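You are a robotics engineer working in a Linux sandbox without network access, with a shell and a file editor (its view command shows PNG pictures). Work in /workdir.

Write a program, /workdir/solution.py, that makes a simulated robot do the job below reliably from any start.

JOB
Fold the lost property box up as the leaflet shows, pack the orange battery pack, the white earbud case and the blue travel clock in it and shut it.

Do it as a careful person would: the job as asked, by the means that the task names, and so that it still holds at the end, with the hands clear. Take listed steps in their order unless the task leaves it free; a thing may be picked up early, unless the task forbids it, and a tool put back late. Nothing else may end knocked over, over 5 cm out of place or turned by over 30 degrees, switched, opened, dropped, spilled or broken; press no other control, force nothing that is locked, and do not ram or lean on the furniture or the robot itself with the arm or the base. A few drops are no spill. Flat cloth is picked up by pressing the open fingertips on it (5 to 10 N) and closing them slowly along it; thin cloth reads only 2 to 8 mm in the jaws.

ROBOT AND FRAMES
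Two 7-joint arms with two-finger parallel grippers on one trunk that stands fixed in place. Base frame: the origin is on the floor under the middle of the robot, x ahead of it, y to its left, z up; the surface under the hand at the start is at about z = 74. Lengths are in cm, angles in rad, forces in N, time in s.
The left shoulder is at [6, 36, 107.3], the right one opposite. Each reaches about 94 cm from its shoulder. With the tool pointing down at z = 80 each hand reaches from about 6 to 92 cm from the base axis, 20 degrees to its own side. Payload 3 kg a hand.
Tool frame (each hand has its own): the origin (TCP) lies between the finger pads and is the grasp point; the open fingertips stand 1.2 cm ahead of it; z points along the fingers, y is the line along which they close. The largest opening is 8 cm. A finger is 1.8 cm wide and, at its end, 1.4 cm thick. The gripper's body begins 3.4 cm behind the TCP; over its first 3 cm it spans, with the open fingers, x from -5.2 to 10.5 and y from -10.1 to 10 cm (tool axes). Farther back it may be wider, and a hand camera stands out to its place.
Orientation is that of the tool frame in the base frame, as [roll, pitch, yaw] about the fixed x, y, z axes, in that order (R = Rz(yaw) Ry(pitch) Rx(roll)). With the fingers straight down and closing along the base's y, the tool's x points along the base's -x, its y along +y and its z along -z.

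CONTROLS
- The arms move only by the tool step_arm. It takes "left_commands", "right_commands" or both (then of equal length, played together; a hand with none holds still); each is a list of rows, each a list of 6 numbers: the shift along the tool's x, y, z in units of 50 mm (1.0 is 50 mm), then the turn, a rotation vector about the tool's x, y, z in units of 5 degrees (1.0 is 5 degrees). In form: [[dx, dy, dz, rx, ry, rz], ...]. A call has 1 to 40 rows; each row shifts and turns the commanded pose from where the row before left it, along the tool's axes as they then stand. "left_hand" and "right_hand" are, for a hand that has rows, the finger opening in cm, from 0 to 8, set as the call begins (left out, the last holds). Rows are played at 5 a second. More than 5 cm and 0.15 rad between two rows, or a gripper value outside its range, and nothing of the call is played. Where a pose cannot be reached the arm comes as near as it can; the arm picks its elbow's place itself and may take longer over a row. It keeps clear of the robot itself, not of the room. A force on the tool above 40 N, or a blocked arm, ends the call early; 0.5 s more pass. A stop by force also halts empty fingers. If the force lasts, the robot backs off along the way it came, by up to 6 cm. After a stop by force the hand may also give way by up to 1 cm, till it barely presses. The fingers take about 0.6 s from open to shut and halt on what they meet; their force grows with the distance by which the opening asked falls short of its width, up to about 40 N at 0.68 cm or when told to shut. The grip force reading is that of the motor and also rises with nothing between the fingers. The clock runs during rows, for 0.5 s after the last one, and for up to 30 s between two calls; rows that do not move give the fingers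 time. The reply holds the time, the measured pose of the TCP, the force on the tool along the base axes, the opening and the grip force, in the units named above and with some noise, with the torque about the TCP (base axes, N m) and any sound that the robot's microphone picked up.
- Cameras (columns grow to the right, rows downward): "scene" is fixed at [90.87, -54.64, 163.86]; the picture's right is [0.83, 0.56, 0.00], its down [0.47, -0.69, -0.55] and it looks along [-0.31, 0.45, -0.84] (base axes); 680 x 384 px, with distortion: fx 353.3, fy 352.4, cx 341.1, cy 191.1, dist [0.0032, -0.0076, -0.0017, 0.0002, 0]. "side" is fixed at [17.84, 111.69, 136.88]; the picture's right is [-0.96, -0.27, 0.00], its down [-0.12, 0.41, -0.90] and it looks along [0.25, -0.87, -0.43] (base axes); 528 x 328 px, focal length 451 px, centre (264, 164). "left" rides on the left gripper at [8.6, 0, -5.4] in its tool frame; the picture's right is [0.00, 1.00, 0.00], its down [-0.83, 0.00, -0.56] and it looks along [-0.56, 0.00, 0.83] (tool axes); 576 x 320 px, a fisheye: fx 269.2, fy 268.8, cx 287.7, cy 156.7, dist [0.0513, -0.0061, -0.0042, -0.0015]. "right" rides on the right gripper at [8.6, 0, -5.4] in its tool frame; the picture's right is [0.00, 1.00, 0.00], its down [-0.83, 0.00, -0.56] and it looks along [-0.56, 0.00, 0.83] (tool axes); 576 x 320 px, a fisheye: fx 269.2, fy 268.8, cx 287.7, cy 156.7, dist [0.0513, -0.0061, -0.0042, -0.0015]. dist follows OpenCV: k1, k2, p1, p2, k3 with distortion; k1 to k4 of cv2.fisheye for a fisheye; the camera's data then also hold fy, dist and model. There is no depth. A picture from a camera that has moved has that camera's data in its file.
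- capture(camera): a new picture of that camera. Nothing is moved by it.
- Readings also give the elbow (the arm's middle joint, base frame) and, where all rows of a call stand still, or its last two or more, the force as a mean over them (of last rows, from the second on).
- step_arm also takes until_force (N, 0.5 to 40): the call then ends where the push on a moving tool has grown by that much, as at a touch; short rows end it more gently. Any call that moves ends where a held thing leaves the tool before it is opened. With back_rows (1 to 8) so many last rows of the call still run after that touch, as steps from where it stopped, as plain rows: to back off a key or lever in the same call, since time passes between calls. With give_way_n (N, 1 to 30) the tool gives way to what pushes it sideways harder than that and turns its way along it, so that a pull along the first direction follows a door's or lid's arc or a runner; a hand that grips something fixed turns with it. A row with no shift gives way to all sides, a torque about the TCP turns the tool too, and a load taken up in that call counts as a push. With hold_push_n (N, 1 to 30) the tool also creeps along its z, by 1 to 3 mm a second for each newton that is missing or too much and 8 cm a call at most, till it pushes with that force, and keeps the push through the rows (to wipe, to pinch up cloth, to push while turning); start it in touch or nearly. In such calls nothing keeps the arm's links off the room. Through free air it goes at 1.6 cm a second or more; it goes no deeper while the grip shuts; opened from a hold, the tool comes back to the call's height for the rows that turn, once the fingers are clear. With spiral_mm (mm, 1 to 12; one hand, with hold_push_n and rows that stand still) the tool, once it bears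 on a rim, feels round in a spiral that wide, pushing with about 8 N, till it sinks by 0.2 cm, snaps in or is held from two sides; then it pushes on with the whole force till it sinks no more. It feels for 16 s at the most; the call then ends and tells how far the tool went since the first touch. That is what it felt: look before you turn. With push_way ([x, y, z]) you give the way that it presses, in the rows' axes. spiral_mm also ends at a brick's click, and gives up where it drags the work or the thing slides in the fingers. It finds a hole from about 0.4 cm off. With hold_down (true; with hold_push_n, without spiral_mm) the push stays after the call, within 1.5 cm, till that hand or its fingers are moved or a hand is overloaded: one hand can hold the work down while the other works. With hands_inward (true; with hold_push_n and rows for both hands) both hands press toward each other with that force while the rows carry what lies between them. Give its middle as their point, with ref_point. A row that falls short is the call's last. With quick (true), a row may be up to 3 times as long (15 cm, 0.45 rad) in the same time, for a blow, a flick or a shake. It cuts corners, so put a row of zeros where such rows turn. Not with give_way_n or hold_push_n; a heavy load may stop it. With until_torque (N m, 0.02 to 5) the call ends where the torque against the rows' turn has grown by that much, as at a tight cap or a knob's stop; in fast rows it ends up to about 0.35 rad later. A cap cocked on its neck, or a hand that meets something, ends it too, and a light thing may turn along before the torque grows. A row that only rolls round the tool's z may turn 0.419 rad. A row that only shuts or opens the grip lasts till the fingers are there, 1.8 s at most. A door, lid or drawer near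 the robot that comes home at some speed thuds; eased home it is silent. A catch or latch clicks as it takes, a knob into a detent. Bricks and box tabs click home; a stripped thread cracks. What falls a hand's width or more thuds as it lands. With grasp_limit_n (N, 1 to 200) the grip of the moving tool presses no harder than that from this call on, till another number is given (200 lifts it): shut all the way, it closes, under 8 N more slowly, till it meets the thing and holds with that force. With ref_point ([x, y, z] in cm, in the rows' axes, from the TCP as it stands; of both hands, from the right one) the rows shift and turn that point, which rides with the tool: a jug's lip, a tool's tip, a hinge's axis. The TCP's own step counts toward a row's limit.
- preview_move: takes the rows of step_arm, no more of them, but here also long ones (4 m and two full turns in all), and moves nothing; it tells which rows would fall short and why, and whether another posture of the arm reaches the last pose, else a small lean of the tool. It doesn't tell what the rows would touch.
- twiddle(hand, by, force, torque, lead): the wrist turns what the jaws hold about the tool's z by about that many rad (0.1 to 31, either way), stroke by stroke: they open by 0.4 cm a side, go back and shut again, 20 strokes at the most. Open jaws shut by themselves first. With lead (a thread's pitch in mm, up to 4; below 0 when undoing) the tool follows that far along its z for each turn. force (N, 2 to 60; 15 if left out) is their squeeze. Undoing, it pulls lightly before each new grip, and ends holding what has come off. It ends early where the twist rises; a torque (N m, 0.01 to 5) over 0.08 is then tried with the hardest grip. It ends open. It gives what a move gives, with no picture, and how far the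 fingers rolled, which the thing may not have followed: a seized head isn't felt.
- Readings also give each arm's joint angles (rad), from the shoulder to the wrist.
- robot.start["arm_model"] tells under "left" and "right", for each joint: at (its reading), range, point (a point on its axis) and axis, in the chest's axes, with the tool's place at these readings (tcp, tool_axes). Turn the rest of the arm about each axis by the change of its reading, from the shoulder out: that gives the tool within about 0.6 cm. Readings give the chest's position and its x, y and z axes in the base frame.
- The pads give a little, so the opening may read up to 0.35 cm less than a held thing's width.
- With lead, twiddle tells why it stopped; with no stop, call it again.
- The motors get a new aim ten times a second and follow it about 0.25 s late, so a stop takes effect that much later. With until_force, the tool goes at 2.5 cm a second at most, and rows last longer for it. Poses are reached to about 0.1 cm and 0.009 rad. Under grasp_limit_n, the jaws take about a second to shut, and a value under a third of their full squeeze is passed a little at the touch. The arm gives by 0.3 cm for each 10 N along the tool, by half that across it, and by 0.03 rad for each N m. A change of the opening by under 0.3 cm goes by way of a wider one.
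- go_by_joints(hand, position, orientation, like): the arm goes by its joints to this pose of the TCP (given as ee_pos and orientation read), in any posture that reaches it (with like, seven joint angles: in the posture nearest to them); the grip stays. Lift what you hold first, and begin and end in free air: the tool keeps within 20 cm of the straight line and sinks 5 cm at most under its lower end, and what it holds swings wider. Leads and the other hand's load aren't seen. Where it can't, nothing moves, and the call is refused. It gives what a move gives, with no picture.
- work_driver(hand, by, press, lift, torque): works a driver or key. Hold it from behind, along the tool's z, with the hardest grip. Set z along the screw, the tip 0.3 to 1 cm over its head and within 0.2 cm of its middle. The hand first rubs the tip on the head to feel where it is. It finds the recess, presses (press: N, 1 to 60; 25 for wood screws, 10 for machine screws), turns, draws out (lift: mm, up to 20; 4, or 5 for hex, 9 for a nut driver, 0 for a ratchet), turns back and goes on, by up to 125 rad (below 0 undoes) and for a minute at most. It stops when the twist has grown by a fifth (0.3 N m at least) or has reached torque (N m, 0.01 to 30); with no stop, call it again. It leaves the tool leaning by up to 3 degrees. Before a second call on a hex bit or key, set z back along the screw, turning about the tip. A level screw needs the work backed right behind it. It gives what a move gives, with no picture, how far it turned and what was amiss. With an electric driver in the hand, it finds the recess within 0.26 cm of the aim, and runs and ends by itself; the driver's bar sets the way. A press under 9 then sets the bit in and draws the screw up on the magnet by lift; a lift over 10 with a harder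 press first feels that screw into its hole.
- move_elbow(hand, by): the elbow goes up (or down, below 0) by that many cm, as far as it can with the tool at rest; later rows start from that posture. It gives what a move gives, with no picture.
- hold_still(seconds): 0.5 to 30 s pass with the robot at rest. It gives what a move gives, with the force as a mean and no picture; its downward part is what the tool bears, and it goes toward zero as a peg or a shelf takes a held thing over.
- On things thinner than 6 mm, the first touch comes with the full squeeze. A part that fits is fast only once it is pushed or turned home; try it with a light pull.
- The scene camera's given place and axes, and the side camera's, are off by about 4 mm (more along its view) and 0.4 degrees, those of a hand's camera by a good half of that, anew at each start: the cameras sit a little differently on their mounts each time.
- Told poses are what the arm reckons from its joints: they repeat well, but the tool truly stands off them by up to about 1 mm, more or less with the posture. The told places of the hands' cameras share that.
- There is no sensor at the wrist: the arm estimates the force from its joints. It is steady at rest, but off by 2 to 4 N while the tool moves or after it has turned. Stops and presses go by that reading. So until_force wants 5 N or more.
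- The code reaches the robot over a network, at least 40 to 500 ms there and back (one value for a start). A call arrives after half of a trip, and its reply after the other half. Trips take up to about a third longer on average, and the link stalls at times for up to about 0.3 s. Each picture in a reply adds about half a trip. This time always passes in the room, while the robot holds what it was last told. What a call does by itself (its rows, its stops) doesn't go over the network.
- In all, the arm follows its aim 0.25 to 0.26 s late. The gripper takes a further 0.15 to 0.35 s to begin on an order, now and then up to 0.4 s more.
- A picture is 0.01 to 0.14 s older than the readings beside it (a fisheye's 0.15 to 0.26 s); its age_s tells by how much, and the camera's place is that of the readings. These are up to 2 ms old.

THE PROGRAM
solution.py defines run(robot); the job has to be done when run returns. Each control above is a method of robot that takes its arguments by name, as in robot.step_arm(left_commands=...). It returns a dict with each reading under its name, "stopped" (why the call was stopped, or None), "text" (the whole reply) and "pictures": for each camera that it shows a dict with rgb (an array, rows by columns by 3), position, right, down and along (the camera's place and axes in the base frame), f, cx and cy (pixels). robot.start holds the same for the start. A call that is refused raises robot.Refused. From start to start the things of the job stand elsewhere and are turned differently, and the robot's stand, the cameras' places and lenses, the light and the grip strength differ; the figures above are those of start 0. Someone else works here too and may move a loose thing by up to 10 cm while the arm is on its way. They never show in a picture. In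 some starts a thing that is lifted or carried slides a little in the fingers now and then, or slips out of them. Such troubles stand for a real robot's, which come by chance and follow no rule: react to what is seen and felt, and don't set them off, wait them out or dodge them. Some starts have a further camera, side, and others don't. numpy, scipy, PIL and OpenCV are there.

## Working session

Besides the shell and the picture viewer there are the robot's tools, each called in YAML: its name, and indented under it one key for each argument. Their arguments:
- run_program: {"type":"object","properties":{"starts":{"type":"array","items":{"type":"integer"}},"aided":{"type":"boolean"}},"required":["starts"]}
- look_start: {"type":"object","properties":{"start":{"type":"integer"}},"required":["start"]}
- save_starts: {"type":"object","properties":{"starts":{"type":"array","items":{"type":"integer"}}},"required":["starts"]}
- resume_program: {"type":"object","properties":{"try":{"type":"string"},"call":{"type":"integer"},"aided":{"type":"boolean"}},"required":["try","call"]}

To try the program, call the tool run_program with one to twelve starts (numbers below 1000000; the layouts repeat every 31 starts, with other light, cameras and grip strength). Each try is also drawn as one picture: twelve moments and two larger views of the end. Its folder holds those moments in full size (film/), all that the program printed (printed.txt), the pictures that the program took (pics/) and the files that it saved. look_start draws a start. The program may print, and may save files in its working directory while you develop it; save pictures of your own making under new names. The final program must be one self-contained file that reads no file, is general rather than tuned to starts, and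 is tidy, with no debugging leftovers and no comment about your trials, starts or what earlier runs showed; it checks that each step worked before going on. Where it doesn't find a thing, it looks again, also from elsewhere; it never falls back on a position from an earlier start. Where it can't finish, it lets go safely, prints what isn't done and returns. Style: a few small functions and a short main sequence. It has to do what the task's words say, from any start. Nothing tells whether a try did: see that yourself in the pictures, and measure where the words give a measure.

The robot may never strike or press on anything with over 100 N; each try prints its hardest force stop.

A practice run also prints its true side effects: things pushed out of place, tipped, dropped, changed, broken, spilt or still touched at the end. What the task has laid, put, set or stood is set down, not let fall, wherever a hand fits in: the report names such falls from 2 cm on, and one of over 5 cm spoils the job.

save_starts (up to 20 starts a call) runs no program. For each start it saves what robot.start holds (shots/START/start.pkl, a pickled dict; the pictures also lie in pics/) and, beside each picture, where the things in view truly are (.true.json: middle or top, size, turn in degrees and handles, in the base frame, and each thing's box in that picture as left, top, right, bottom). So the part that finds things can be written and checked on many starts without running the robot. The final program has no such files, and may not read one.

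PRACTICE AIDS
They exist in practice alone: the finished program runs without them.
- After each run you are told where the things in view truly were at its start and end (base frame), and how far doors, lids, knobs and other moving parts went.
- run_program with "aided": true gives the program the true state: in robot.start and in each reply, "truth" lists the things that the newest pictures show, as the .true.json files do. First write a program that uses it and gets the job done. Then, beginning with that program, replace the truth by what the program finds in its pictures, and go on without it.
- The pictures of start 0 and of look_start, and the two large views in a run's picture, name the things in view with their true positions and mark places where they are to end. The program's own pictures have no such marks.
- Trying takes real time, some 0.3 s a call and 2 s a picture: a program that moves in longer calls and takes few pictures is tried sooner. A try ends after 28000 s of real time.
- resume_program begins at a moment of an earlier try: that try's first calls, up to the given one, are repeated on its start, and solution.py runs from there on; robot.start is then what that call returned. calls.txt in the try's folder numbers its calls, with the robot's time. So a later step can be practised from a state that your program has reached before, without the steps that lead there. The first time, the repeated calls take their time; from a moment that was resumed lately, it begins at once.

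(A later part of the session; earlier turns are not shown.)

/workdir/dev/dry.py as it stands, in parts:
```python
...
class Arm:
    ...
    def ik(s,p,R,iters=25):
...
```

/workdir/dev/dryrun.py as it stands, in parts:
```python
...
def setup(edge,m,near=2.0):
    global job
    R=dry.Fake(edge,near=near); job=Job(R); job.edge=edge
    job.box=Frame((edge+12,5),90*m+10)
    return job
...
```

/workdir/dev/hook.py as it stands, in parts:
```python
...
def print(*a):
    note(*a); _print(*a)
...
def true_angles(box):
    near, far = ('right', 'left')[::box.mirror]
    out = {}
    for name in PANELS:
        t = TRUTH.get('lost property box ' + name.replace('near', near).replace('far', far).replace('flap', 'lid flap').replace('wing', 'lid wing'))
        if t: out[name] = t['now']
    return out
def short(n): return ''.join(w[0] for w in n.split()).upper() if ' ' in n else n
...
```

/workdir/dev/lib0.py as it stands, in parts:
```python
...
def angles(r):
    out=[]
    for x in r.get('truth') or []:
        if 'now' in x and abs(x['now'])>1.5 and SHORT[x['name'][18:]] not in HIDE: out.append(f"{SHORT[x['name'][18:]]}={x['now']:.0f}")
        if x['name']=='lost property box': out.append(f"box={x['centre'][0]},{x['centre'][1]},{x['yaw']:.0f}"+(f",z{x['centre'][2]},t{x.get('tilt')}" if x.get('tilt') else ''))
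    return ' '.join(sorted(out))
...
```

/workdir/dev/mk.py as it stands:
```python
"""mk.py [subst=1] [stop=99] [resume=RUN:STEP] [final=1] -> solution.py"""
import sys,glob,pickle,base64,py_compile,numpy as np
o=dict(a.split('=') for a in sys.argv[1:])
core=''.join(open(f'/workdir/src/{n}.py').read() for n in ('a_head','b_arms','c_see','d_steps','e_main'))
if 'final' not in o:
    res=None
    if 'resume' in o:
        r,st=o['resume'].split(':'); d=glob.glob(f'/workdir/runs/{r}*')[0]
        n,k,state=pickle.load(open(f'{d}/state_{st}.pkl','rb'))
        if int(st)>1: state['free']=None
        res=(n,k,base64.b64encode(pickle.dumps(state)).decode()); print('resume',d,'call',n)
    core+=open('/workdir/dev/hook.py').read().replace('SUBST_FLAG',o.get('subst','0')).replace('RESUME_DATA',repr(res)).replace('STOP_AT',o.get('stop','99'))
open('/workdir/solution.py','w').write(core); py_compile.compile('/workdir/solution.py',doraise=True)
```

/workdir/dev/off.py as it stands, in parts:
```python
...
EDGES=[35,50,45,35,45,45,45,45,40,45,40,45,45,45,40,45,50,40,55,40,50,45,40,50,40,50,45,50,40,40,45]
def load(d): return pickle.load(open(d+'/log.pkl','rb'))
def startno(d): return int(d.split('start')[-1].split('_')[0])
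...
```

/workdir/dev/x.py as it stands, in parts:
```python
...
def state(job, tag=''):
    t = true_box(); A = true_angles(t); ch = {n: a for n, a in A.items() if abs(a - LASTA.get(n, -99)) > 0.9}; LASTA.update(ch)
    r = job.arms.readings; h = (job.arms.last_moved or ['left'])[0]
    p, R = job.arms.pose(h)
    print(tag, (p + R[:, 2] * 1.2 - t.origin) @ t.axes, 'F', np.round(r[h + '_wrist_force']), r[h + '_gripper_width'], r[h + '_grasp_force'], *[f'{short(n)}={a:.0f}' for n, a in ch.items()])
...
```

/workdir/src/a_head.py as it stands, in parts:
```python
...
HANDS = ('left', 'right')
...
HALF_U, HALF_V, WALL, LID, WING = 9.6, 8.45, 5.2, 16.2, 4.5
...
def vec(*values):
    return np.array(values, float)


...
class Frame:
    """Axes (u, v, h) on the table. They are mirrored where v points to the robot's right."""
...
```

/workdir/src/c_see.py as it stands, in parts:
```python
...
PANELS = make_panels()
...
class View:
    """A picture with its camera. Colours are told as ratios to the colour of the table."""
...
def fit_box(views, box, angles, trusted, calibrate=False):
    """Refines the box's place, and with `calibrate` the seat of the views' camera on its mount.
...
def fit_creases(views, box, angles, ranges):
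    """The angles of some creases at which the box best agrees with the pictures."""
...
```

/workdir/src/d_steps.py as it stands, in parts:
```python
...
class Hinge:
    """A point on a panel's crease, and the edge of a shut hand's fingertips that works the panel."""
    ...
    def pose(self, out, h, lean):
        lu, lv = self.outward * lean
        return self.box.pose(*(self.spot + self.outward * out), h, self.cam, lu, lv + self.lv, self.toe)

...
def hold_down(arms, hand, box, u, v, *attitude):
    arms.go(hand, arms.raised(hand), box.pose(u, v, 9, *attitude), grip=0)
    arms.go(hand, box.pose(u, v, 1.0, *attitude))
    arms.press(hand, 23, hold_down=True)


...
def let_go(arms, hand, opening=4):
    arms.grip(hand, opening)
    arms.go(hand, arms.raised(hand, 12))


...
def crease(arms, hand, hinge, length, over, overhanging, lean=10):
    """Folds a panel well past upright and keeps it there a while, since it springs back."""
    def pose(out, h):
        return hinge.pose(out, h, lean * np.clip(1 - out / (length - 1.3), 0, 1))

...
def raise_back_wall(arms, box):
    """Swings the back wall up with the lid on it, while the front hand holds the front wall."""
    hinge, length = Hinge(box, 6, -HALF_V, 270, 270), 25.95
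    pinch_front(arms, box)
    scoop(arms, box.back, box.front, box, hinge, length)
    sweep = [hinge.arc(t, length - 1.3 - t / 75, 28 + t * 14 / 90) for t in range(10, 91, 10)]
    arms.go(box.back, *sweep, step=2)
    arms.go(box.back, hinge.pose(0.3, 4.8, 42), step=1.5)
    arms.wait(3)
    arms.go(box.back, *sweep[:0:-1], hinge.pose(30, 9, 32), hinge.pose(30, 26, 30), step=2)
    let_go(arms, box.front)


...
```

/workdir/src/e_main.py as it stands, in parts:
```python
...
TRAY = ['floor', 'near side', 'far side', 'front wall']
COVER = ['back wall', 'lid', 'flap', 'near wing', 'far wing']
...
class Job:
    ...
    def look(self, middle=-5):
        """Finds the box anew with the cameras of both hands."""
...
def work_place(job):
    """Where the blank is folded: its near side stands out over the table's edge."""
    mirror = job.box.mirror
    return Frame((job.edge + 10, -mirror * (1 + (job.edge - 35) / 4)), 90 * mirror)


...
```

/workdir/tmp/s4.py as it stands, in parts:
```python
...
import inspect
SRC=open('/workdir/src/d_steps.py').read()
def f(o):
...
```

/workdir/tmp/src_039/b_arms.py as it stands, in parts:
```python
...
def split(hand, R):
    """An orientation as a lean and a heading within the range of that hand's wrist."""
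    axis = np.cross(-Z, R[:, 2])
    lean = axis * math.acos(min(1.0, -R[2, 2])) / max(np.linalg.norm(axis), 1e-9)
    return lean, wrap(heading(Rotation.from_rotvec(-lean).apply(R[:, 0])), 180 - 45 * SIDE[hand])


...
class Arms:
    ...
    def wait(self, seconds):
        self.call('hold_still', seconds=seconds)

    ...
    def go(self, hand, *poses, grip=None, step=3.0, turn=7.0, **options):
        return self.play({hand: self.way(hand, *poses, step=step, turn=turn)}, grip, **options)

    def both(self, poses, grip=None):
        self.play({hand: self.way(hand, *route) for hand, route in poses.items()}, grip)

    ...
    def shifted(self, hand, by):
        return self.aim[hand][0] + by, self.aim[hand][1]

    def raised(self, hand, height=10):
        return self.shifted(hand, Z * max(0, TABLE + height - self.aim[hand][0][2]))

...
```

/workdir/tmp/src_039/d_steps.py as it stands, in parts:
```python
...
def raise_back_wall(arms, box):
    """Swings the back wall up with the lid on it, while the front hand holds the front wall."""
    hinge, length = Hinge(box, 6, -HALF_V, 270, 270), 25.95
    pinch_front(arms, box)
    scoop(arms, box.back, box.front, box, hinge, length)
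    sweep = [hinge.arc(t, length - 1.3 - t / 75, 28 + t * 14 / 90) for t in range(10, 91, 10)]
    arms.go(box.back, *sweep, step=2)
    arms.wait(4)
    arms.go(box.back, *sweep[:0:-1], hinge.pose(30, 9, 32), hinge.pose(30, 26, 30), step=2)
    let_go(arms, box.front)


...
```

View /workdir/tmp/a.png

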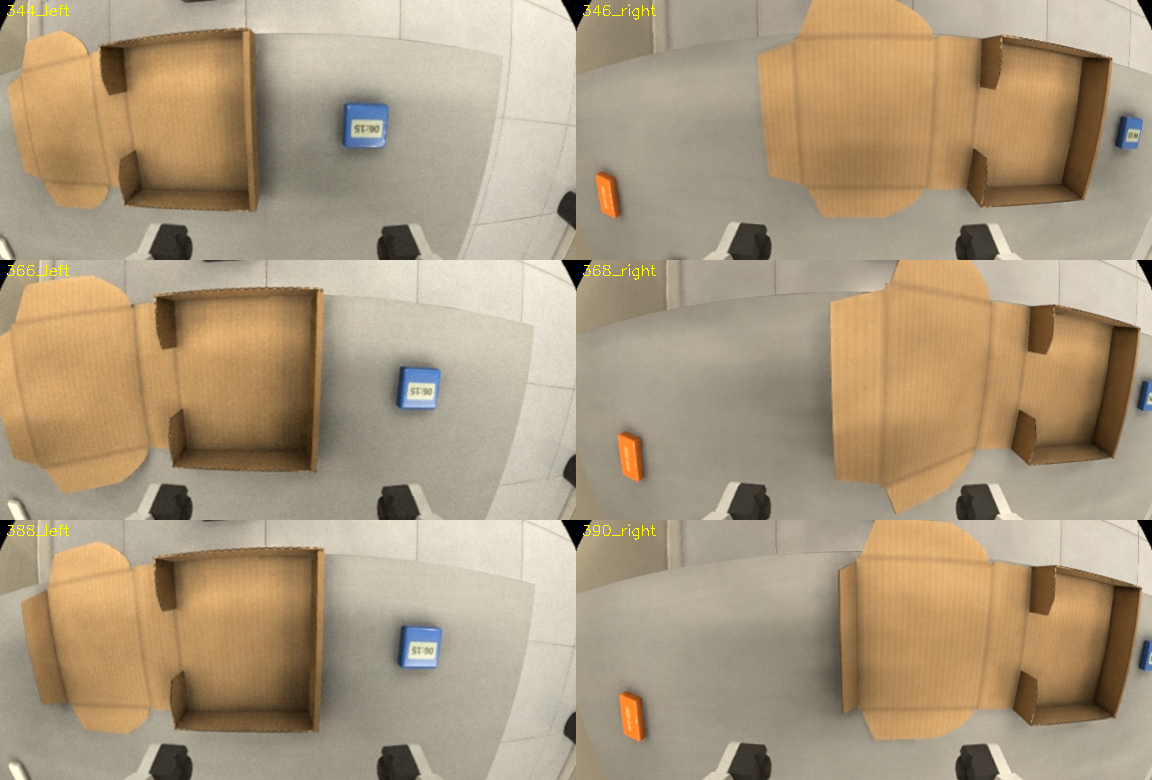

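resume_program:
  try: "053_start130"
  call: 298
  aided: true

```text
start 130: the program ran to its end; ended at 704 s after 28 calls; force stops 0; side effects: parcel front is still touched; parcel inner is still touched; picture: runs/056_start130/film.png
truly, at the start (base frame, cm): lost property box middle [65.6, -3.0, 74.1], turned 178.0 degrees; orange battery pack middle [66.9, -49.6, 75.0], turned -17.0 degrees; lost property box inside top [65.6, -3.1, 74.2], turned 178.0 degrees; white earbud case middle [71.8, -37.5, 75.3], turned 125.0 degrees; blue travel clock middle [62.4, 25.5, 74.9], turned -118.0 degrees; lost property box right front ear middle [53.9, 8.7, 74.1], turned to -0.0 degrees (shut 90.0, open 0.0); lost property box right side middle [53.4, -2.5, 74.1], turned to -0.0 degrees (shut 90.0, open 0.0); lost property box wall top middle [66.1, 10.9, 74.1], turned to -0.0 degrees (shut 90.0, open 0.0); lost property box inner wall middle [66.3, 13.7, 74.1], turned to -0.0 degrees (shut 90.0, open 0.0); lost property box front wall middle [66.0, 8.1, 74.1], turned to -0.0 degrees (shut 90.0, open 0.0); lost property box lid flap middle [64.3, -35.0, 74.1], turned to -0.0 degrees (shut 90.0, open 0.0); lost property box right lid wing middle [53.4, -24.6, 74.1], turned to 0.0 degrees (shut 90.0, open 0.0); lost property box lid middle [64.7, -24.7, 74.1], turned to 0.0 degrees (shut 90.0, open 0.0); lost property box right back ear middle [53.0, -13.5, 74.1], turned to 0.0 degrees (shut 90.0, open 0.0); lost property box left front ear middle [78.2, 7.7, 74.1], turned to -0.0 degrees (shut 90.0, open 0.0); lost property box left lid wing middle [76.0, -25.6, 74.1], turned to 0.0 degrees (shut 90.0, open 0.0)
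truly, at the end (base frame, cm): lost property box middle [54.8, 18.2, 74.1], turned -180.0 degrees; orange battery pack middle [66.9, -49.6, 75.0], turned -17.0 degrees; lost property box inside top [54.8, 18.1, 74.2], turned -180.0 degrees; white earbud case middle [82.8, -37.5, 75.1], turned -179.0 degrees; blue travel clock middle [55.5, 39.5, 74.9], turned -90.0 degrees; lost property box wall top middle [54.8, 26.4, 79.3], turned to 87.4 degrees (shut 90.0, open 0.0); lost property box inner wall middle [54.8, 26.2, 76.8], turned to 93.1 degrees (shut 90.0, open 0.0); lost property box front wall middle [54.8, 26.6, 76.7], turned to 89.5 degrees (shut 90.0, open 0.0); lost property box left front ear middle [61.4, 26.4, 76.7], turned to 89.6 degrees (shut 90.0, open 0.0); lost property box lid flap middle [54.8, -9.5, 87.8], turned to 0.6 degrees (shut 90.0, open 0.0); lost property box right front ear middle [48.0, 26.4, 76.7], turned to 89.6 degrees (shut 90.0, open 0.0); lost property box left side middle [64.3, 18.2, 76.7], turned to 90.7 degrees (shut 90.0, open 0.0); lost property box right side middle [45.1, 18.1, 76.7], turned to 89.2 degrees (shut 90.0, open 0.0); lost property box left lid wing middle [66.1, -1.5, 82.0], turned to 1.1 degrees (shut 90.0, open 0.0); lost property box lid middle [54.8, -1.2, 81.7], turned to 2.6 degrees (shut 90.0, open 0.0); lost property box left back ear middle [61.6, 10.0, 76.6], turned to 91.5 degrees (shut 90.0, open 0.0)
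truly, parts that move: lost property box right front ear turns from 90 (shut) to 0 (open) degrees: -0 at the start, -42.9 to 141.4 on the way, 89.6 at the end; lost property box right side turns from 90 (shut) to 0 (open) degrees: -0 at the start, -0 to 153.8 on the way, 89.2 at the end; lost property box wall top turns from 90 (shut) to 0 (open) degrees: -0 at the start, -0.1 to 100.3 on the way, 87.4 at the end; lost property box inner wall turns from 90 (shut) to 0 (open) degrees: -0 at the start, -0.1 to 104.7 on the way, 93.1 at the end; lost property box front wall turns from 90 (shut) to 0 (open) degrees: -0 at the start, -0 to 90.6 on the way, 89.5 at the end; lost property box lid flap turns from 90 (shut) to 0 (open) degrees: -0 at the start, -0.1 to 3.3 on the way, 0.6 at the end; lost property box right lid wing turns from 90 (shut) to 0 (open) degrees: 0 at the start, 0 to 0.2 on the way, 0.1 at the end; lost property box lid turns from 90 (shut) to 0 (open) degrees: 0 at the start, -1 to 15.6 on the way, 2.6 at the end
start [ 0.5  11.95 22.36] F [1. 1. 0.] 8.0 0.0 FW=90 WT=87 IW=92 BW=-0 lid=0 flap=0 NFE=90 FS=91 FW=1 FBE=92 FFE=90
scooped [0.03 8.21 2.96] F [-1.  1.  2.] 0.64 37.7 IW=93 lid=5 NS=89 NBE=91
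sweep [  5.98 -33.33   3.76] F [-2. -2. -1.] 0.0 28.1 lid=8 flap=2
sweep [  5.96 -32.05   7.91] F [-1.  0. -2.] 0.0 27.8 lid=12
sweep [  5.96 -30.18  11.6 ] F [-2. -1. -2.] 0.0 27.9 lid=15
sweep [  5.97 -27.62  15.06] F [-1.  1. -2.] 0.0 27.3 flap=3
sweep [  6.03 -24.68  17.88] F [-2.  0. -1.] 0.0 27.4 lid=16
sweep [  6.02 -21.13  20.18] F [-2. -1. -1.] 0.0 27.9
sweep [  5.99 -17.27  21.8 ] F [-1.  0. -1.] 0.0 27.9
sweep [  5.96 -13.4   22.81] F [-1. -1. -1.] 0.0 27.5
sweep [ 6.02 -9.22 22.93] F [-2. -1. -1.] 0.0 27.8 BW=79 lid=14
down [ 5.98 -9.38 19.33] F [-2.  0. -0.] 0.0 27.4 BW=81 lid=12 flap=1
down [ 6.03 -9.44 15.44] F [-2.  1. -1.] 0.0 27.8 lid=11
down [ 5.97 -9.38 11.39] F [-2. -2. -1.] 0.0 27.5 BW=84
down [ 6.06 -9.44  8.42] F [-2. -1.  1.] 0.0 27.5 BW=85 lid=9
down [ 5.93 -9.49  6.38] F [-1. -0. -1.] 0.0 27.9 BW=86 lid=6
down [ 6.04 -9.4   4.07] F [-1. -1. -1.] 0.0 27.9 BW=88 lid=4
back [ 5.98 -9.18 23.1 ] F [-2. -1. -1.] 0.0 27.5 BW=83 lid=9
back [  6.02 -17.32  21.8 ] F [-1.  1.  0.] 0.0 27.7 lid=7
back [  6.04 -24.59  17.92] F [-1.  0. -1.] 0.0 27.5 lid=4
back [  6.01 -30.26  11.65] F [-1.  1. -1.] 0.0 27.7 lid=3
```

```bash
cd /workdir && sed -n '298,338p' runs/053_start130/calls.txt | awk '{printf "%s:%s:%s ", $1,$2,substr($4,1,4)}'; echo; python3 - <<'E'
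import sys; sys.argv=['x']
exec(open('/workdir/dev/off.py').read())
L,S=load('runs/052_start118')
a=[i for i,l in enumerate(L) if 'raise_back_wall' in l[1]][0]
print(' '.join(f"{l[0]}:{l[4].get('time',0):.1f}:{l[1].split('/')[-1][:7]}" for l in L[a-1:a+40]))
def pv(n):
    j=json.load(open(f'runs/053_start130/pics/{n}.json')); j['rgb']=cv2.imread(f'runs/053_start130/pics/{n}.png')[...,::-1].copy()
    for k in ('position','right','down','along'): j[k]=np.array(j[k])
    return View(j)
V=[pv('366_left'),pv('368_right')]
ang={n:90 for n in PANELS if n not in COVER+['floor']}; ang['back wall']=30
box,sh=fit_box(V,Frame((54.8,18.2),90),ang,TRAY); print(box.origin,box.course,sh)
print(fit_creases(V,box,ang,{'back wall':(0,90),'lid':(0,100)}))
E
```

```text
298:647.6:capt 299:650.5:step 300:652.2:step 301:654.3:step 302:660.6:step 303:662.9:step 304:664.4:step 305:666.7:step 306:675.5:step 307:676.8:step 308:680.5:step 309:684.1:hold 310:692.9:step 311:698.4:step 312:700.5:step 313:702.2:step 314:703.7:step 315:707.2:step 316:708.4:hold 317:708.6:capt 318:710.0:hold 319:710.2:capt 320:712.4:go_b 321:716.8:step 322:718.2:step 323:720.4:step 324:723.5:step 325:725.0:step 326:727.3:step 327:732.6:step 328:738.3:hold 329:740.8:step 330:743.1:step 331:745.6:step 332:747.7:step 333:749.4:step 334:750.9:step 335:752.8:step 336:754.0:hold 337:754.2:capt 338:755.6:hold 
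250:0.0:look 251:539.9:pinch 252:541.3:pinch 253:543.5:pinch 254:549.6:scoop 255:551.9:scoop 256:553.3:scoop 257:555.5:scoop 258:564.1:raise_b 259:565.3:raise_b 260:568.9:raise_b 261:572.5:raise_b 262:581.2:raise_b 263:586.6:raise_b 264:588.6:let_go 265:590.2:let_go 266:591.4:look 267:594.8:look 268:595.9:look 269:0.0:look 270:597.2:look 271:0.0:look 272:601.3:pinch 273:602.9:pinch 274:605.1:pinch 275:607.6:fold_fl 276:609.0:fold_fl 277:611.4:fold_fl 278:616.6:fold_fl 279:622.2:fold_fl 280:624.9:fold_fl 281:627.3:fold_fl 282:629.7:fold_fl 283:631.8:let_go 284:633.4:let_go 285:635.0:look 286:636.8:look 287:637.9:look 288:0.0:look 289:639.2:look 290:0.0:look
[54.7  17.87 74.  ] 90.13689452342197 0.9876543209876543
{'back wall': 6, 'lid': 27}
```

```bash
cd /workdir && cat > tmp/e32.py <<'E'
def body(job):
    arms=job.arms; job.edge=45; box=job.box
    for h in HANDS:
        arms.last_moved=[h]; state(job,h)
    print(box.origin,box.course,{short(k):round(v,1) for k,v in true_angles(box).items()})
    arms.go('right', arms.shifted('right', -box.axes[:,1]*6+Z*3)); state(job,'away')
    arms.go('right', arms.shifted('right', -box.axes[:,1]*14+Z*3)); state(job,'away')
    let_go(arms,'left'); job.trusted=TRAY; job.angles.update({n:90 for n in PANELS if n not in COVER+['floor']}); job.look(-12)
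    print({short(k):round(v,1) for k,v in true_angles(box).items()})
E
python3 dev/x.py tmp/e32.py
```

```text
(no output)
```

resume_program:
  try: "053_start130"
  call: 307
  aided: true

```text
start 130: the program ran to its end; ended at 696 s after 12 calls; force stops 0; side effects: none; picture: runs/057_start130/film.png
truly, at the start (base frame, cm): lost property box middle [65.6, -3.0, 74.1], turned 178.0 degrees; orange battery pack middle [66.9, -49.6, 75.0], turned -17.0 degrees; lost property box inside top [65.6, -3.1, 74.2], turned 178.0 degrees; white earbud case middle [71.8, -37.5, 75.3], turned 125.0 degrees; blue travel clock middle [62.4, 25.5, 74.9], turned -118.0 degrees; lost property box right front ear middle [53.9, 8.7, 74.1], turned to -0.0 degrees (shut 90.0, open 0.0); lost property box right side middle [53.4, -2.5, 74.1], turned to -0.0 degrees (shut 90.0, open 0.0); lost property box wall top middle [66.1, 10.9, 74.1], turned to -0.0 degrees (shut 90.0, open 0.0); lost property box inner wall middle [66.3, 13.7, 74.1], turned to -0.0 degrees (shut 90.0, open 0.0); lost property box front wall middle [66.0, 8.1, 74.1], turned to -0.0 degrees (shut 90.0, open 0.0); lost property box lid flap middle [64.3, -35.0, 74.1], turned to -0.0 degrees (shut 90.0, open 0.0); lost property box right lid wing middle [53.4, -24.6, 74.1], turned to 0.0 degrees (shut 90.0, open 0.0); lost property box lid middle [64.7, -24.7, 74.1], turned to 0.0 degrees (shut 90.0, open 0.0); lost property box right back ear middle [53.0, -13.5, 74.1], turned to 0.0 degrees (shut 90.0, open 0.0); lost property box left front ear middle [78.2, 7.7, 74.1], turned to -0.0 degrees (shut 90.0, open 0.0); lost property box left lid wing middle [76.0, -25.6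, 74.1], turned to 0.0 degrees (shut 90.0, open 0.0)
truly, at the end (base frame, cm): lost property box middle [54.8, 18.0, 74.1], turned -180.0 degrees; orange battery pack middle [66.9, -49.6, 75.0], turned -17.0 degrees; lost property box inside top [54.8, 17.9, 74.2], turned -180.0 degrees; white earbud case middle [82.8, -37.5, 75.1], turned -179.0 degrees; blue travel clock middle [55.5, 39.5, 74.9], turned -90.0 degrees; lost property box lid flap middle [54.8, -13.1, 80.5], turned to 1.3 degrees (shut 90.0, open 0.0); lost property box wall top middle [54.8, 26.3, 79.3], turned to 87.0 degrees (shut 90.0, open 0.0); lost property box inner wall middle [54.8, 26.0, 76.8], turned to 92.2 degrees (shut 90.0, open 0.0); lost property box front wall middle [54.8, 26.5, 76.7], turned to 89.5 degrees (shut 90.0, open 0.0); lost property box lid middle [54.8, -3.2, 77.7], turned to -0.3 degrees (shut 90.0, open 0.0); lost property box left front ear middle [61.4, 26.3, 76.6], turned to 89.6 degrees (shut 90.0, open 0.0); lost property box right front ear middle [48.1, 26.3, 76.7], turned to 89.6 degrees (shut 90.0, open 0.0); lost property box left side middle [64.4, 18.0, 76.7], turned to 90.7 degrees (shut 90.0, open 0.0); lost property box left lid wing middle [66.1, -3.6, 77.8], turned to 1.1 degrees (shut 90.0, open 0.0); lost property box right side middle [45.2, 18.0, 76.7], turned to 89.2 degrees (shut 90.0, open 0.0); lost property box right lid wing middle [43.5, -3.6, 77.8], turned to 0.1 degrees (shut 90.0, open 0.0)
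truly, parts that move: lost property box right front ear turns from 90 (shut) to 0 (open) degrees: -0 at the start, -0 to 89.6 on the way, 89.6 at the end; lost property box right side turns from 90 (shut) to 0 (open) degrees: -0 at the start, -0 to 89.2 on the way, 89.2 at the end; lost property box wall top turns from 90 (shut) to 0 (open) degrees: -0 at the start, -0 to 87.7 on the way, 87 at the end; lost property box inner wall turns from 90 (shut) to 0 (open) degrees: -0 at the start, -0 to 92.9 on the way, 92.2 at the end; lost property box front wall turns from 90 (shut) to 0 (open) degrees: -0 at the start, -0 to 89.9 on the way, 89.5 at the end; lost property box lid flap turns from 90 (shut) to 0 (open) degrees: -0 at the start, -0 to 2.7 on the way, 1.3 at the end; lost property box right lid wing turns from 90 (shut) to 0 (open) degrees: 0 at the start, 0 to 0.1 on the way, 0.1 at the end; lost property box lid turns from 90 (shut) to 0 (open) degrees: 0 at the start, -0.3 to 14.6 on the way, -0.3 at the end
left [-0.    8.19  3.  ] F [-1.  1.  1.] 0.64 38.8 FW=90 WT=88 IW=93 BW=80 lid=14 flap=2 NS=89 NFE=90 FS=91 FW=1 FBE=92
right [ 6.13 -9.08 22.89] F [-0. -1. -0.] 0.0 29.6
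[54.8 18.1 74. ] -270.0 {'FW': 1.1, 'WT': 87.6, 'IW': 92.9, 'BW': 79.7, 'lid': 13.5, 'flap': 2.5, 'NS': 89.2, 'NFE': 89.6, 'FS': 90.7, 'FBE': 91.6}
away [  6.11 -14.99  25.9 ] F [-1. -1. -2.] 0.0 29.4 BW=16 lid=-0 NBE=91
away [  6.03 -28.95  28.85] F [-1.  1. -1.] 0.0 29.4 flap=1
{'FW': 1.1, 'WT': 87.0, 'IW': 92.2, 'BW': 15.9, 'lid': -0.3, 'flap': 1.3, 'NS': 89.2, 'NW': 0.1, 'NBE': 91.2, 'NFE': 89.6, 'FS': 90.7, 'FBE': 91.6, 'FFE': 89.6}
```

```bash
cd /workdir && cat > tmp/e32.py <<'E'
def body(job):
    arms=job.arms; job.edge=45; box=job.box
    for h in HANDS:
        arms.last_moved=[h]; state(job,h)
    print(box.origin,box.course,{short(k):round(v,1) for k,v in true_angles(box).items()})
E
python3 dev/x.py tmp/e32.py
```

```text
(no output)
```

resume_program:
  try: "053_start130"
  call: 309
  aided: true

```text
start 130: the program ran to its end; ended at 685 s after 1 calls; force stops 0; side effects: parcel front is still touched; parcel inner is still touched; parcel lid is still touched; parcel flap is still touched; picture: runs/058_start130/film.png
truly, at the start (base frame, cm): lost property box middle [65.6, -3.0, 74.1], turned 178.0 degrees; orange battery pack middle [66.9, -49.6, 75.0], turned -17.0 degrees; lost property box inside top [65.6, -3.1, 74.2], turned 178.0 degrees; white earbud case middle [71.8, -37.5, 75.3], turned 125.0 degrees; blue travel clock middle [62.4, 25.5, 74.9], turned -118.0 degrees; lost property box right front ear middle [53.9, 8.7, 74.1], turned to -0.0 degrees (shut 90.0, open 0.0); lost property box right side middle [53.4, -2.5, 74.1], turned to -0.0 degrees (shut 90.0, open 0.0); lost property box wall top middle [66.1, 10.9, 74.1], turned to -0.0 degrees (shut 90.0, open 0.0); lost property box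 inner wall middle [66.3, 13.7, 74.1], turned to -0.0 degrees (shut 90.0, open 0.0); lost property box front wall middle [66.0, 8.1, 74.1], turned to -0.0 degrees (shut 90.0, open 0.0); lost property box lid flap middle [64.3, -35.0, 74.1], turned to -0.0 degrees (shut 90.0, open 0.0); lost property box right lid wing middle [53.4, -24.6, 74.1], turned to 0.0 degrees (shut 90.0, open 0.0); lost property box lid middle [64.7, -24.7, 74.1], turned to 0.0 degrees (shut 90.0, open 0.0); lost property box right back ear middle [53.0, -13.5, 74.1], turned to 0.0 degrees (shut 90.0, open 0.0); lost property box left front ear middle [78.2, 7.7, 74.1], turned to -0.0 degrees (shut 90.0, open 0.0); lost property box left lid wing middle [76.0, -25.6, 74.1], turned to 0.0 degrees (shut 90.0, open 0.0)
truly, at the end (base frame, cm): lost property box middle [54.9, 18.4, 74.1], turned -179.0 degrees; orange battery pack middle [66.9, -49.6, 75.0], turned -17.0 degrees; lost property box inside top [54.9, 18.3, 74.2], turned -179.0 degrees; white earbud case middle [82.8, -37.5, 75.1], turned -179.0 degrees; blue travel clock middle [55.5, 39.5, 74.9], turned -90.0 degrees; lost property box wall top middle [54.8, 26.6, 79.3], turned to 87.2 degrees (shut 90.0, open 0.0); lost property box inner wall middle [54.8, 26.4, 76.8], turned to 93.3 degrees (shut 90.0, open 0.0); lost property box front wall middle [54.8, 26.8, 76.7], turned to 90.4 degrees (shut 90.0, open 0.0); lost property box left back ear middle [61.8, 10.4, 76.6], turned to 91.5 degrees (shut 90.0, open 0.0); lost property box left lid wing middle [66.3, 10.8, 80.3], turned to 1.1 degrees (shut 90.0, open 0.0); lost property box lid middle [55.0, 10.3, 80.0], turned to 133.0 degrees (shut 90.0, open 0.0); lost property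 box right front ear middle [48.0, 26.5, 76.7], turned to 90.0 degrees (shut 90.0, open 0.0); lost property box back wall middle [55.1, 7.3, 74.1], turned to 0.6 degrees (shut 90.0, open 0.0); lost property box left side middle [64.5, 18.6, 76.7], turned to 90.7 degrees (shut 90.0, open 0.0); lost property box right side middle [45.3, 18.2, 76.7], turned to 89.2 degrees (shut 90.0, open 0.0); lost property box right back ear middle [48.2, 10.1, 76.7], turned to 91.2 degrees (shut 90.0, open 0.0)
truly, parts that move: lost property box right front ear turns from 90 (shut) to 0 (open) degrees: -0 at the start, -0 to 90 on the way, 90 at the end; lost property box right side turns from 90 (shut) to 0 (open) degrees: -0 at the start, -0 to 89.2 on the way, 89.2 at the end; lost property box wall top turns from 90 (shut) to 0 (open) degrees: -0 at the start, -0 to 87.6 on the way, 87.2 at the end; lost property box inner wall turns from 90 (shut) to 0 (open) degrees: -0 at the start, -0 to 93.3 on the way, 93.3 at the end; lost property box front wall turns from 90 (shut) to 0 (open) degrees: -0 at the start, -0 to 90.4 on the way, 90.4 at the end; lost property box lid flap turns from 90 (shut) to 0 (open) degrees: -0 at the start, -0 to 2.5 on the way, 2.5 at the end; lost property box right lid wing turns from 90 (shut) to 0 (open) degrees: 0 at the start, 0 to 0 on the way, 0 at the end; lost property box lid turns from 90 (shut) to 0 (open) degrees: 0 at the start, 0 to 133 on the way, 133 at the end
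left [0.02 8.18 3.  ] F [-2.  8.  2.] 0.64 38.1 FW=90 WT=87 IW=93 BW=1 lid=133 NS=89 NBE=91 NFE=90 FS=91 FW=1 FBE=92
right [  5.92 -10.04   4.2 ] F [ 0. -8.  3.] 0.0 29.9
[54.9 18.4 74. ] -269.0 {'FW': 1.1, 'WT': 87.2, 'IW': 93.3, 'BW': 0.6, 'lid': 133.0, 'NS': 89.2, 'NBE': 91.2, 'NFE': 90.0, 'FS': 90.7, 'FBE': 91.5}
```

```bash
cd /workdir && python3 - <<'E'
p='src/d_steps.py'; s=open(p).read()
s=s.replace("""    arms.go(box.back, hinge.pose(0.3, 4.8, 42), step=1.5)
    arms.wait(3)
""","""    arms.wait(4)
""")
open(p,'w').write(s)
E
cat > tmp/t21.py <<'E'
import sys; sys.argv=['x']
exec(open('/workdir/dev/dryrun.py').read().split("if __name__")[0])
from multiprocessing import Pool
def trial(a):
    edge,hold,lv,t0,t1=a
    job=setup(edge,1); box=job.box=work_place(job); job.look(); R=job.arms.robot; arms=job.arms
    side=-1; holder,worker=box.back,box.front
    arms.both({worker: [arms.raised(worker), box.pose(15 * side, -13 * side, 12, 90 + 90 * side)],
               holder: [arms.raised(holder), box.pose(-7 * side, 15 * side, 12, 180 - 90 * side)]})
    for h,t in ((worker,t0),(holder,t1)):
        for _ in range(6):
            q=R.arm[h].q; q[0]+=q[2]-t; q[2]=t; R.arm[h].ik(*R.p[h])
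    R.worst={}
    hold_down(arms, holder, box, *hold)
    m=[9]; ik=R.arm[worker].ik
    def ik2(*a,**k):
        r=ik(*a,**k); m[0]=min(m[0],R.arm[worker].q[5]); return r
    R.arm[worker].ik=ik2
    crease(arms, worker, Hinge(box, HALF_U * side, -7.3 * side, 90 - 90 * side, 90 + 90 * side, lv), WALL, 160, True)
    return min(R.worst['links'],R.worst['clear']),m[0],-R.worst['reach']
if __name__=='__main__':
  with Pool(8) as P:
    for hold,lv in (((6,-7.5,270,0,-18),3),((6,-5.5,270,0,-18),3),((6,-4.5,270,0,-18),3),((6,-5.5,270,0,-18),-3),((6,-5.5,270,0,-18),-6)):
        print(hold,lv)
        for t0 in (0.1,0.45):
            r=P.map(trial,[(e,hold,lv,t0,t1) for e in (35,40,45,50,55) for t1 in (0,0.55)])
            r=np.array(r).reshape(5,2,3); print('  t0',t0,'clear',r[:,:,0].min(1).round(1),'q6',r[:,0,1].round(2),'reach',r[:,:,2].max().round(2))
E
nproc; time python3 tmp/t21.py
```

```text
2
(6, -7.5, 270, 0, -18) 3
  t0 0.1 clear [3.8 3.8 3.8 1.5 3.8] q6 [ 0.16  0.13  0.03 -0.58 -0.24] reach 7.42
  t0 0.45 clear [3.8 3.8 3.8 3.8 3.8] q6 [-0.48  0.2   0.16  0.12  0.1 ] reach 5.06
(6, -5.5, 270, 0, -18) 3
  t0 0.1 clear [ 1.9  1.9  1.9 -0.1  1.9] q6 [ 0.16  0.13  0.03 -0.58 -0.24] reach 7.42
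  t0 0.45 clear [1.9 1.9 1.9 1.9 1.9] q6 [-0.48  0.2   0.16  0.12  0.1 ] reach 5.06
(6, -4.5, 270, 0, -18) 3
  t0 0.1 clear [ 1.1  1.1  1.1 -0.9  1.1] q6 [ 0.16  0.13  0.03 -0.58 -0.24] reach 7.42
  t0 0.45 clear [1.1 1.1 1.1 1.1 1.1] q6 [-0.48  0.2   0.16  0.12  0.1 ] reach 5.06
(6, -5.5, 270, 0, -18) -3
  t0 0.1 clear [1.1 1.1 1.1 1.1 1.1] q6 [0.23 0.26 0.22 0.11 0.01] reach 0.01
  t0 0.45 clear [1.1 1.1 1.1 1.1 1.1] q6 [-0.32  0.27  0.3   0.3   0.26] reach 0.01
(6, -5.5, 270, 0, -18) -6
  t0 0.1 clear [0.9 0.9 0.9 0.9 0.9] q6 [0.27 0.3  0.29 0.19 0.12] reach 0.01
  t0 0.45 clear [0.9 0.9 0.9 0.9 0.9] q6 [-0.2   0.3   0.34  0.37  0.33] reach 0.01
real	0m29.813s
user	0m57.384s
sys	0m0.282s
```

```bash
cd /workdir && cat >> tmp/t21.py <<'E'
E
python3 - <<'E'
s=open('/workdir/tmp/t21.py').read().split("if __name__=='__main__'")[0]
open('/workdir/tmp/t22.py','w').write(s+'''
if __name__=='__main__':
  with Pool(2) as P:
    for hold in ((7,-5.5,270,0,-19),(7,-5.5,270,8,-19),(7.5,-5.5,255,0,-19),(7,-5.5,285,0,-19),(7,-5.5,255,8,-17),(7,-5.5,285,8,-19)):
        r=np.array(P.map(trial,[(e,hold,0,t0,0.3) for e,t0 in ((35,0.1),(45,0.4),(55,0.6))]))
        print(hold,'clear',r[:,0].round(1),'q6',r[:,1].round(2),'reach',r[:,2].round(2))
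    for lv in (3,0,-3):
      print('lv',lv)
      for e in (35,40,45,50,55):
        r=np.array(P.map(trial,[(e,(7,-5.5,270,0,-19),lv,t0,0.3) for t0 in (-0.1,0.1,0.3,0.5,0.7,0.9)]))
        print('  ',e,'q6',r[:,1].round(2),'clear',r[:,0].round(1))
''')
E
time python3 tmp/t22.py
```

```text
(7, -5.5, 270, 0, -19) clear [2.1 2.1 2.1] q6 [0.2  0.23 0.28] reach [0.01 0.   0.  ]
(7, -5.5, 270, 8, -19) clear [2.9 2.9 2.9] q6 [0.2  0.23 0.28] reach [0.01 0.   0.  ]
(7.5, -5.5, 255, 0, -19) clear [2.7 2.7 2.7] q6 [0.2  0.23 0.28] reach [0.01 0.   0.  ]
(7, -5.5, 285, 0, -19) clear [3.4 3.4 3.4] q6 [0.2  0.23 0.28] reach [0.01 0.   0.  ]
(7, -5.5, 255, 8, -17) clear [2.9 2.9 2.9] q6 [0.2  0.23 0.28] reach [0.01 0.   0.  ]
(7, -5.5, 285, 8, -19) clear [4.6 4.6 4.6] q6 [0.2  0.23 0.28] reach [0.01 0.   0.  ]
lv 3
   35 q6 [ 0.16  0.16 -0.51 -0.47 -0.44 -0.44] clear [2.5 2.5 2.5 2.5 2.5 2.5]
   40 q6 [0.07 0.13 0.18 0.2  0.2  0.22] clear [2.5 2.5 2.5 2.5 2.5 2.5]
   45 q6 [-0.58  0.03  0.11  0.17  0.22  0.26] clear [2.5 2.5 2.5 2.5 2.5 2.5]
   50 q6 [-0.36 -0.58  0.05  0.15  0.22  0.3 ] clear [2.5 2.3 2.5 2.5 2.5 2.5]
   55 q6 [-0.23 -0.24 -0.06  0.14  0.25  0.35] clear [2.5 2.5 2.5 2.5 2.5 2.5]
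lv 0
   35 q6 [ 0.21  0.2   0.18 -0.39 -0.36 -0.36] clear [2.1 2.1 2.1 2.1 2.1 2.1]
   40 q6 [0.15 0.21 0.23 0.23 0.23 0.25] clear [2.1 2.1 2.1 2.1 2.1 2.1]
   45 q6 [0.05 0.14 0.2  0.26 0.29 0.3 ] clear [2.1 2.1 2.1 2.1 2.1 2.1]
   50 q6 [-0.27  0.02  0.16  0.24  0.31  0.35] clear [2.1 2.1 2.1 2.1 2.1 2.1]
   55 q6 [-0.16 -0.12  0.07  0.22  0.33  0.42] clear [2.1 2.1 2.1 2.1 2.1 2.1]
lv -3
   35 q6 [ 0.25  0.23  0.21 -0.3  -0.28 -0.27] clear [1.8 1.8 1.8 1.8 1.8 1.8]
   40 q6 [0.23 0.26 0.26 0.27 0.27 0.28] clear [1.8 1.8 1.8 1.8 1.8 1.8]
   45 q6 [0.14 0.22 0.28 0.3  0.32 0.34] clear [1.8 1.8 1.8 1.8 1.8 1.8]
   50 q6 [-0.09  0.11  0.24  0.32  0.37  0.41] clear [1.8 1.8 1.8 1.8 1.8 1.8]
   55 q6 [-0.07  0.01  0.17  0.29  0.4   0.47] clear [1.8 1.8 1.8 1.8 1.8 1.8]
real	0m32.109s
user	0m59.782s
sys	0m0.195s
```

```bash
cd /workdir && cat > tmp/t23.py <<'E'
import sys; pats=sys.argv[1:]
exec(open('/workdir/dev/off.py').read())
import collections
S0=pickle.load(open('shots/0/start.pkl','rb')); lim=np.array(S0['arm_model']['left']['range']); print(lim.T)
W=collections.defaultdict(list); M=collections.defaultdict(list)
for d in sorted(sum((glob.glob('runs/'+p+'*') for p in pats),[])):
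    L,S=load(d); w={}; m={}
    for n,tag,name,args,r in L:
        if name!='step_arm': continue
        for h in HANDS:
            if h+'_commands' in args:
                q=vec(*r[h+'_joint angles']); t='/'.join(x for x in tag.split('/') if x not in('act','fold','close'))[-34:]
                w[t]=min(w.get(t,(9,)),(q[5],EDGES[startno(d)%31],q[2]))
                g=np.minimum(q-lim[:,0],lim[:,1]-q); m[t]=min(m.get(t,(9,)),(g.min(),EDGES[startno(d)%31],int(g.argmin())+1,q[g.argmin()]))
    for t in w: W[t].append(w[t]); M[t].append(m[t])
for t,v in W.items():
    v.sort()
    if v[0][0]<0.3: print('q6',t,' '.join(f'{a:.2f}(e{e},{c:.1f})' for a,e,c in v[:6]))
for t,v in M.items():
    v.sort()
    if v[0][0]<0.25: print('lim',t,' '.join(f'{a:.2f}(e{e},q{j}={c:.1f})' for a,e,j,c in v[:4]))
E
python3 tmp/t23.py 045 048 051 052
```

```text
[[-2.86 -1.73 -2.86  0.1  -2.86 -0.58 -3.65]
 [ 2.86  1.73  2.86  3.04  2.86  3.12  2.08]]
q6 clear_the_table/move_thing/pick 0.15(e40,0.1) 0.15(e40,-0.1) 0.16(e35,0.0) 0.16(e40,0.0) 0.20(e45,0.0) 0.21(e45,-0.0)
q6 clear_the_table/move_thing 0.12(e40,0.1) 0.13(e40,0.1) 0.15(e40,-0.1) 0.15(e40,0.0) 0.21(e35,0.0) 0.21(e45,-0.1)
q6 bring_blank/drag 0.14(e35,0.1) 0.15(e40,-0.1) 0.21(e40,0.0) 0.26(e45,0.0) 0.27(e40,0.0) 0.27(e40,0.1)
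q6 fold_sides/start_far_side 0.29(e50,-0.0) 0.33(e50,0.1) 0.33(e55,0.1) 0.34(e50,0.1) 0.34(e50,0.1) 0.34(e45,0.1)
q6 d_sides/start_far_side/reach_under 0.26(e50,-0.0) 0.29(e50,0.0) 0.29(e55,0.0) 0.31(e50,0.1) 0.32(e45,0.1) 0.32(e50,0.1)
q6 fold_sides/fold_side/hold_down 0.09(e35,0.5) 0.20(e40,0.5) 0.20(e40,0.5) 0.20(e40,0.5) 0.20(e40,0.5) 0.21(e40,0.3)
q6 sides/fold_side/crease/reach_under 0.09(e50,-0.2) 0.10(e55,-0.2) 0.14(e50,-0.1) 0.15(e50,-0.1) 0.16(e50,-0.1) 0.17(e50,-0.1)
q6 fold_sides/fold_side/crease 0.12(e40,0.1) 0.12(e40,0.1) 0.13(e40,0.2) 0.13(e40,0.1) 0.15(e40,0.2) 0.15(e40,0.2)
q6 fold_sides/fold_side/ease_up 0.12(e35,0.5) 0.22(e40,0.5) 0.23(e40,0.5) 0.23(e40,0.5) 0.23(e40,0.5) 0.24(e40,0.3)
q6 fold_ears/fold_ear -0.09(e35,0.6) -0.05(e40,0.5) -0.05(e40,0.5) -0.05(e40,0.5) -0.04(e40,0.5) -0.04(e40,0.5)
q6 old_ears/fold_ear/pinch_side/pinch -0.25(e40,0.9) -0.23(e45,1.0) -0.20(e45,0.9) -0.18(e45,0.9) -0.15(e45,0.7) -0.13(e45,0.7)
q6 fold_ears/fold_ear/let_go -0.25(e40,0.9) -0.22(e45,1.0) -0.20(e45,0.9) -0.18(e45,0.9) -0.15(e45,0.7) -0.13(e45,0.7)
q6 fold_ears/look 0.13(e45,1.2) 0.14(e50,1.1) 0.15(e50,1.1) 0.16(e45,1.2) 0.17(e45,1.1) 0.17(e45,1.0)
q6 fold_ears/back_off -0.04(e40,0.7)
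q6 fold_front/pinch_side/pinch 0.16(e35,0.5) 0.19(e40,0.6) 0.22(e40,0.6) 0.23(e40,0.6) 0.23(e40,0.7) 0.24(e40,0.6)
q6 fold_front/raise_front_wall/scoop -0.29(e35,0.9) -0.18(e40,0.7) -0.16(e40,0.7) -0.15(e40,0.6) -0.15(e40,0.7) -0.14(e40,0.6)
q6 fold_front/let_go 0.16(e35,0.5) 0.19(e40,0.6) 0.21(e40,0.6) 0.22(e40,0.7) 0.22(e40,0.7) 0.22(e40,0.6)
q6 l/to_lid_place/slide_box/carry_box 0.15(e35,0.0) 0.28(e40,-0.4) 0.28(e40,-0.4) 0.28(e40,-0.4) 0.28(e40,-0.4) 0.29(e40,-0.4)
q6 wall/to_lid_place/slide_box/let_go 0.15(e35,0.0) 0.28(e40,-0.4) 0.28(e40,-0.4) 0.28(e40,-0.4) 0.28(e40,-0.4) 0.29(e40,-0.4)
q6 /raise_back_wall/pinch_front/pinch 0.15(e35,0.0) 0.23(e40,0.0) 0.23(e40,0.0) 0.23(e40,-0.1) 0.24(e40,0.0) 0.24(e40,-0.2)
q6 k/raise_wall/raise_back_wall/scoop -0.32(e35,-0.2) -0.24(e40,-0.2) -0.24(e40,-0.0) -0.23(e40,-0.2) -0.23(e40,-0.2) -0.23(e40,-0.1)
q6 ld_back/raise_wall/raise_back_wall 0.15(e35,0.6) 0.32(e40,0.9) 0.32(e40,0.9) 0.33(e45,0.6) 0.33(e40,0.9) 0.36(e40,0.8)
q6 /raise_wall/raise_back_wall/let_go 0.15(e35,0.0) 0.22(e40,-0.1) 0.23(e40,0.0) 0.23(e40,0.1) 0.23(e40,0.1) 0.24(e40,-0.2)
q6 d_back/fold_flap/pinch_front/pinch 0.15(e35,0.0) 0.23(e40,0.0) 0.23(e40,-0.1) 0.23(e40,0.1) 0.23(e40,0.1) 0.25(e40,-0.2)
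q6 fold_back/fold_flap 0.16(e35,0.3) 0.21(e40,0.4) 0.21(e40,0.3) 0.23(e40,0.3) 0.24(e40,0.3) 0.24(e40,0.2)
q6 fold_back/fold_flap/let_go 0.15(e35,0.0) 0.23(e40,0.0) 0.23(e40,0.1) 0.23(e40,-0.1) 0.23(e40,0.1) 0.24(e40,-0.2)
q6 fold_wings/fold_wing/hold_down -0.04(e35,0.1) 0.05(e40,0.1) 0.06(e40,0.0) 0.06(e40,0.1) 0.07(e40,-0.0) 0.07(e40,0.1)
q6 wings/fold_wing/crease/reach_under 0.15(e55,0.0) 0.20(e50,-0.0) 0.26(e50,0.1) 0.26(e50,0.1) 0.26(e50,0.1) 0.28(e45,0.1)
q6 fold_wings/fold_wing/crease -0.04(e50,-0.2) 0.03(e45,-0.1) 0.04(e45,-0.1) 0.04(e55,-0.0) 0.04(e50,-0.1) 0.05(e50,-0.0)
q6 fold_wings/fold_wing/ease_up 0.00(e35,0.1) 0.08(e40,0.1) 0.09(e40,0.0) 0.09(e40,0.2) 0.09(e40,0.2) 0.10(e40,0.0)
q6 fold_wings/look 0.23(e35,0.4) 0.26(e40,0.0) 0.27(e40,0.3) 0.27(e40,-0.3) 0.27(e40,0.2) 0.27(e40,0.3)
q6 s/start_far_wing/pinch_front/pinch -0.15(e35,-0.2) -0.06(e40,-0.1) -0.06(e40,-0.1) -0.05(e40,-0.1) -0.05(e40,-0.1) -0.05(e40,-0.1)
q6 fold_wings/start_far_wing -0.13(e35,-0.3) -0.05(e40,-0.1) -0.05(e40,-0.1) -0.04(e40,-0.1) -0.04(e40,-0.1) -0.03(e40,-0.1)
q6 fold_wings/start_far_wing/let_go -0.15(e35,-0.3) -0.06(e40,-0.1) -0.05(e40,-0.1) -0.04(e40,-0.1) -0.04(e40,-0.1) -0.04(e40,-0.1)
q6 pack/slide_box/pinch_front/pinch 0.18(e35,0.3) 0.22(e40,0.1) 0.23(e40,0.0) 0.24(e40,0.1) 0.24(e40,0.1) 0.25(e40,-0.2)
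q6 pack/move_thing/pick 0.12(e40,-0.0) 0.14(e35,-0.1) 0.14(e40,-0.1) 0.15(e40,-0.1) 0.16(e40,-0.1) 0.18(e40,-0.1)
q6 pack/move_thing 0.17(e40,-0.1) 0.19(e35,-0.2) 0.20(e40,-0.1) 0.21(e40,-0.2) 0.21(e40,-0.2) 0.22(e40,-0.2)
q6 shut/slide_box/carry_box 0.26(e35,0.2) 0.31(e40,0.0) 0.31(e40,0.0) 0.31(e40,0.1) 0.31(e40,0.0) 0.32(e40,-0.1)
q6 shut/slide_box/let_go 0.26(e35,0.2) 0.31(e40,0.0) 0.31(e40,0.0) 0.31(e40,0.1) 0.31(e40,0.0) 0.32(e40,-0.1)
q6 shut/lift_lid 0.10(e35,1.5) 0.43(e40,1.4) 0.54(e45,1.2) 0.54(e45,1.2) 0.54(e45,1.2) 0.55(e45,1.2)
q6 shut/tuck_flap 0.10(e40,1.0) 0.11(e40,1.1) 0.12(e40,1.1) 0.13(e40,1.1) 0.13(e40,1.1) 0.16(e40,1.0)
q6 pack/back_off 0.25(e45,-0.3) 0.55(e45,-0.4) 0.62(e50,0.1) 0.64(e55,-0.4) 0.67(e40,-0.1) 0.77(e45,0.1)
q6 lear_the_table/move_thing/set_down 0.13(e35,-0.0) 0.21(e45,0.1) 0.43(e50,-0.0) 0.66(e55,0.1)
q6 pack/move_thing/set_down 0.30(e35,0.3) 0.50(e45,0.1) 0.53(e50,-0.3) 0.63(e55,-0.4)
lim survey 0.22(e40,q4=2.8) 0.43(e50,q4=2.6) 0.44(e40,q4=2.6) 0.45(e45,q4=2.6)
lim fold_sides/start_far_side 0.22(e35,q4=2.8) 0.35(e40,q4=2.7) 0.35(e40,q4=2.7) 0.36(e40,q4=2.7)
lim fold_sides/look 0.25(e35,q4=2.8) 0.33(e40,q4=2.7) 0.34(e40,q4=2.7) 0.35(e40,q4=2.7)
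lim fold_sides/fold_side 0.12(e35,q4=2.9) 0.24(e40,q4=2.8) 0.24(e40,q4=2.8) 0.25(e40,q4=2.8)
lim fold_ears/fold_ear 0.11(e35,q4=2.9) 0.20(e40,q4=2.8) 0.20(e40,q4=2.8) 0.21(e40,q4=2.8)
lim fold_ears/look 0.20(e35,q4=2.8) 0.33(e40,q4=2.7) 0.34(e40,q4=2.7) 0.34(e40,q4=2.7)
lim k/raise_wall/raise_back_wall/scoop 0.10(e35,q4=2.9) 0.23(e40,q4=2.8) 0.24(e40,q4=2.8) 0.24(e40,q4=2.8)
lim fold_wings/fold_wing 0.23(e35,q4=2.8) 0.25(e40,q4=2.8) 0.26(e40,q4=2.8) 0.26(e40,q4=2.8)
lim fold_wings/look 0.16(e35,q4=2.9) 0.31(e40,q4=2.7) 0.31(e40,q4=2.7) 0.31(e40,q4=2.7)
lim s/start_far_wing/pinch_front/pinch 0.18(e35,q4=2.9) 0.32(e40,q4=2.7) 0.32(e40,q4=2.7) 0.32(e40,q4=2.7)
lim fold_wings/start_far_wing/let_go 0.16(e35,q4=2.9) 0.31(e40,q4=2.7) 0.31(e40,q4=2.7) 0.32(e40,q4=2.7)
lim pack/move_thing/pick 0.24(e50,q2=1.5) 0.36(e40,q4=2.7) 0.37(e35,q4=2.7) 0.39(e40,q4=2.6)
lim pack/back_off 0.24(e50,q2=1.5) 0.46(e45,q4=2.6) 0.47(e45,q4=2.6) 0.47(e45,q4=2.6)
```

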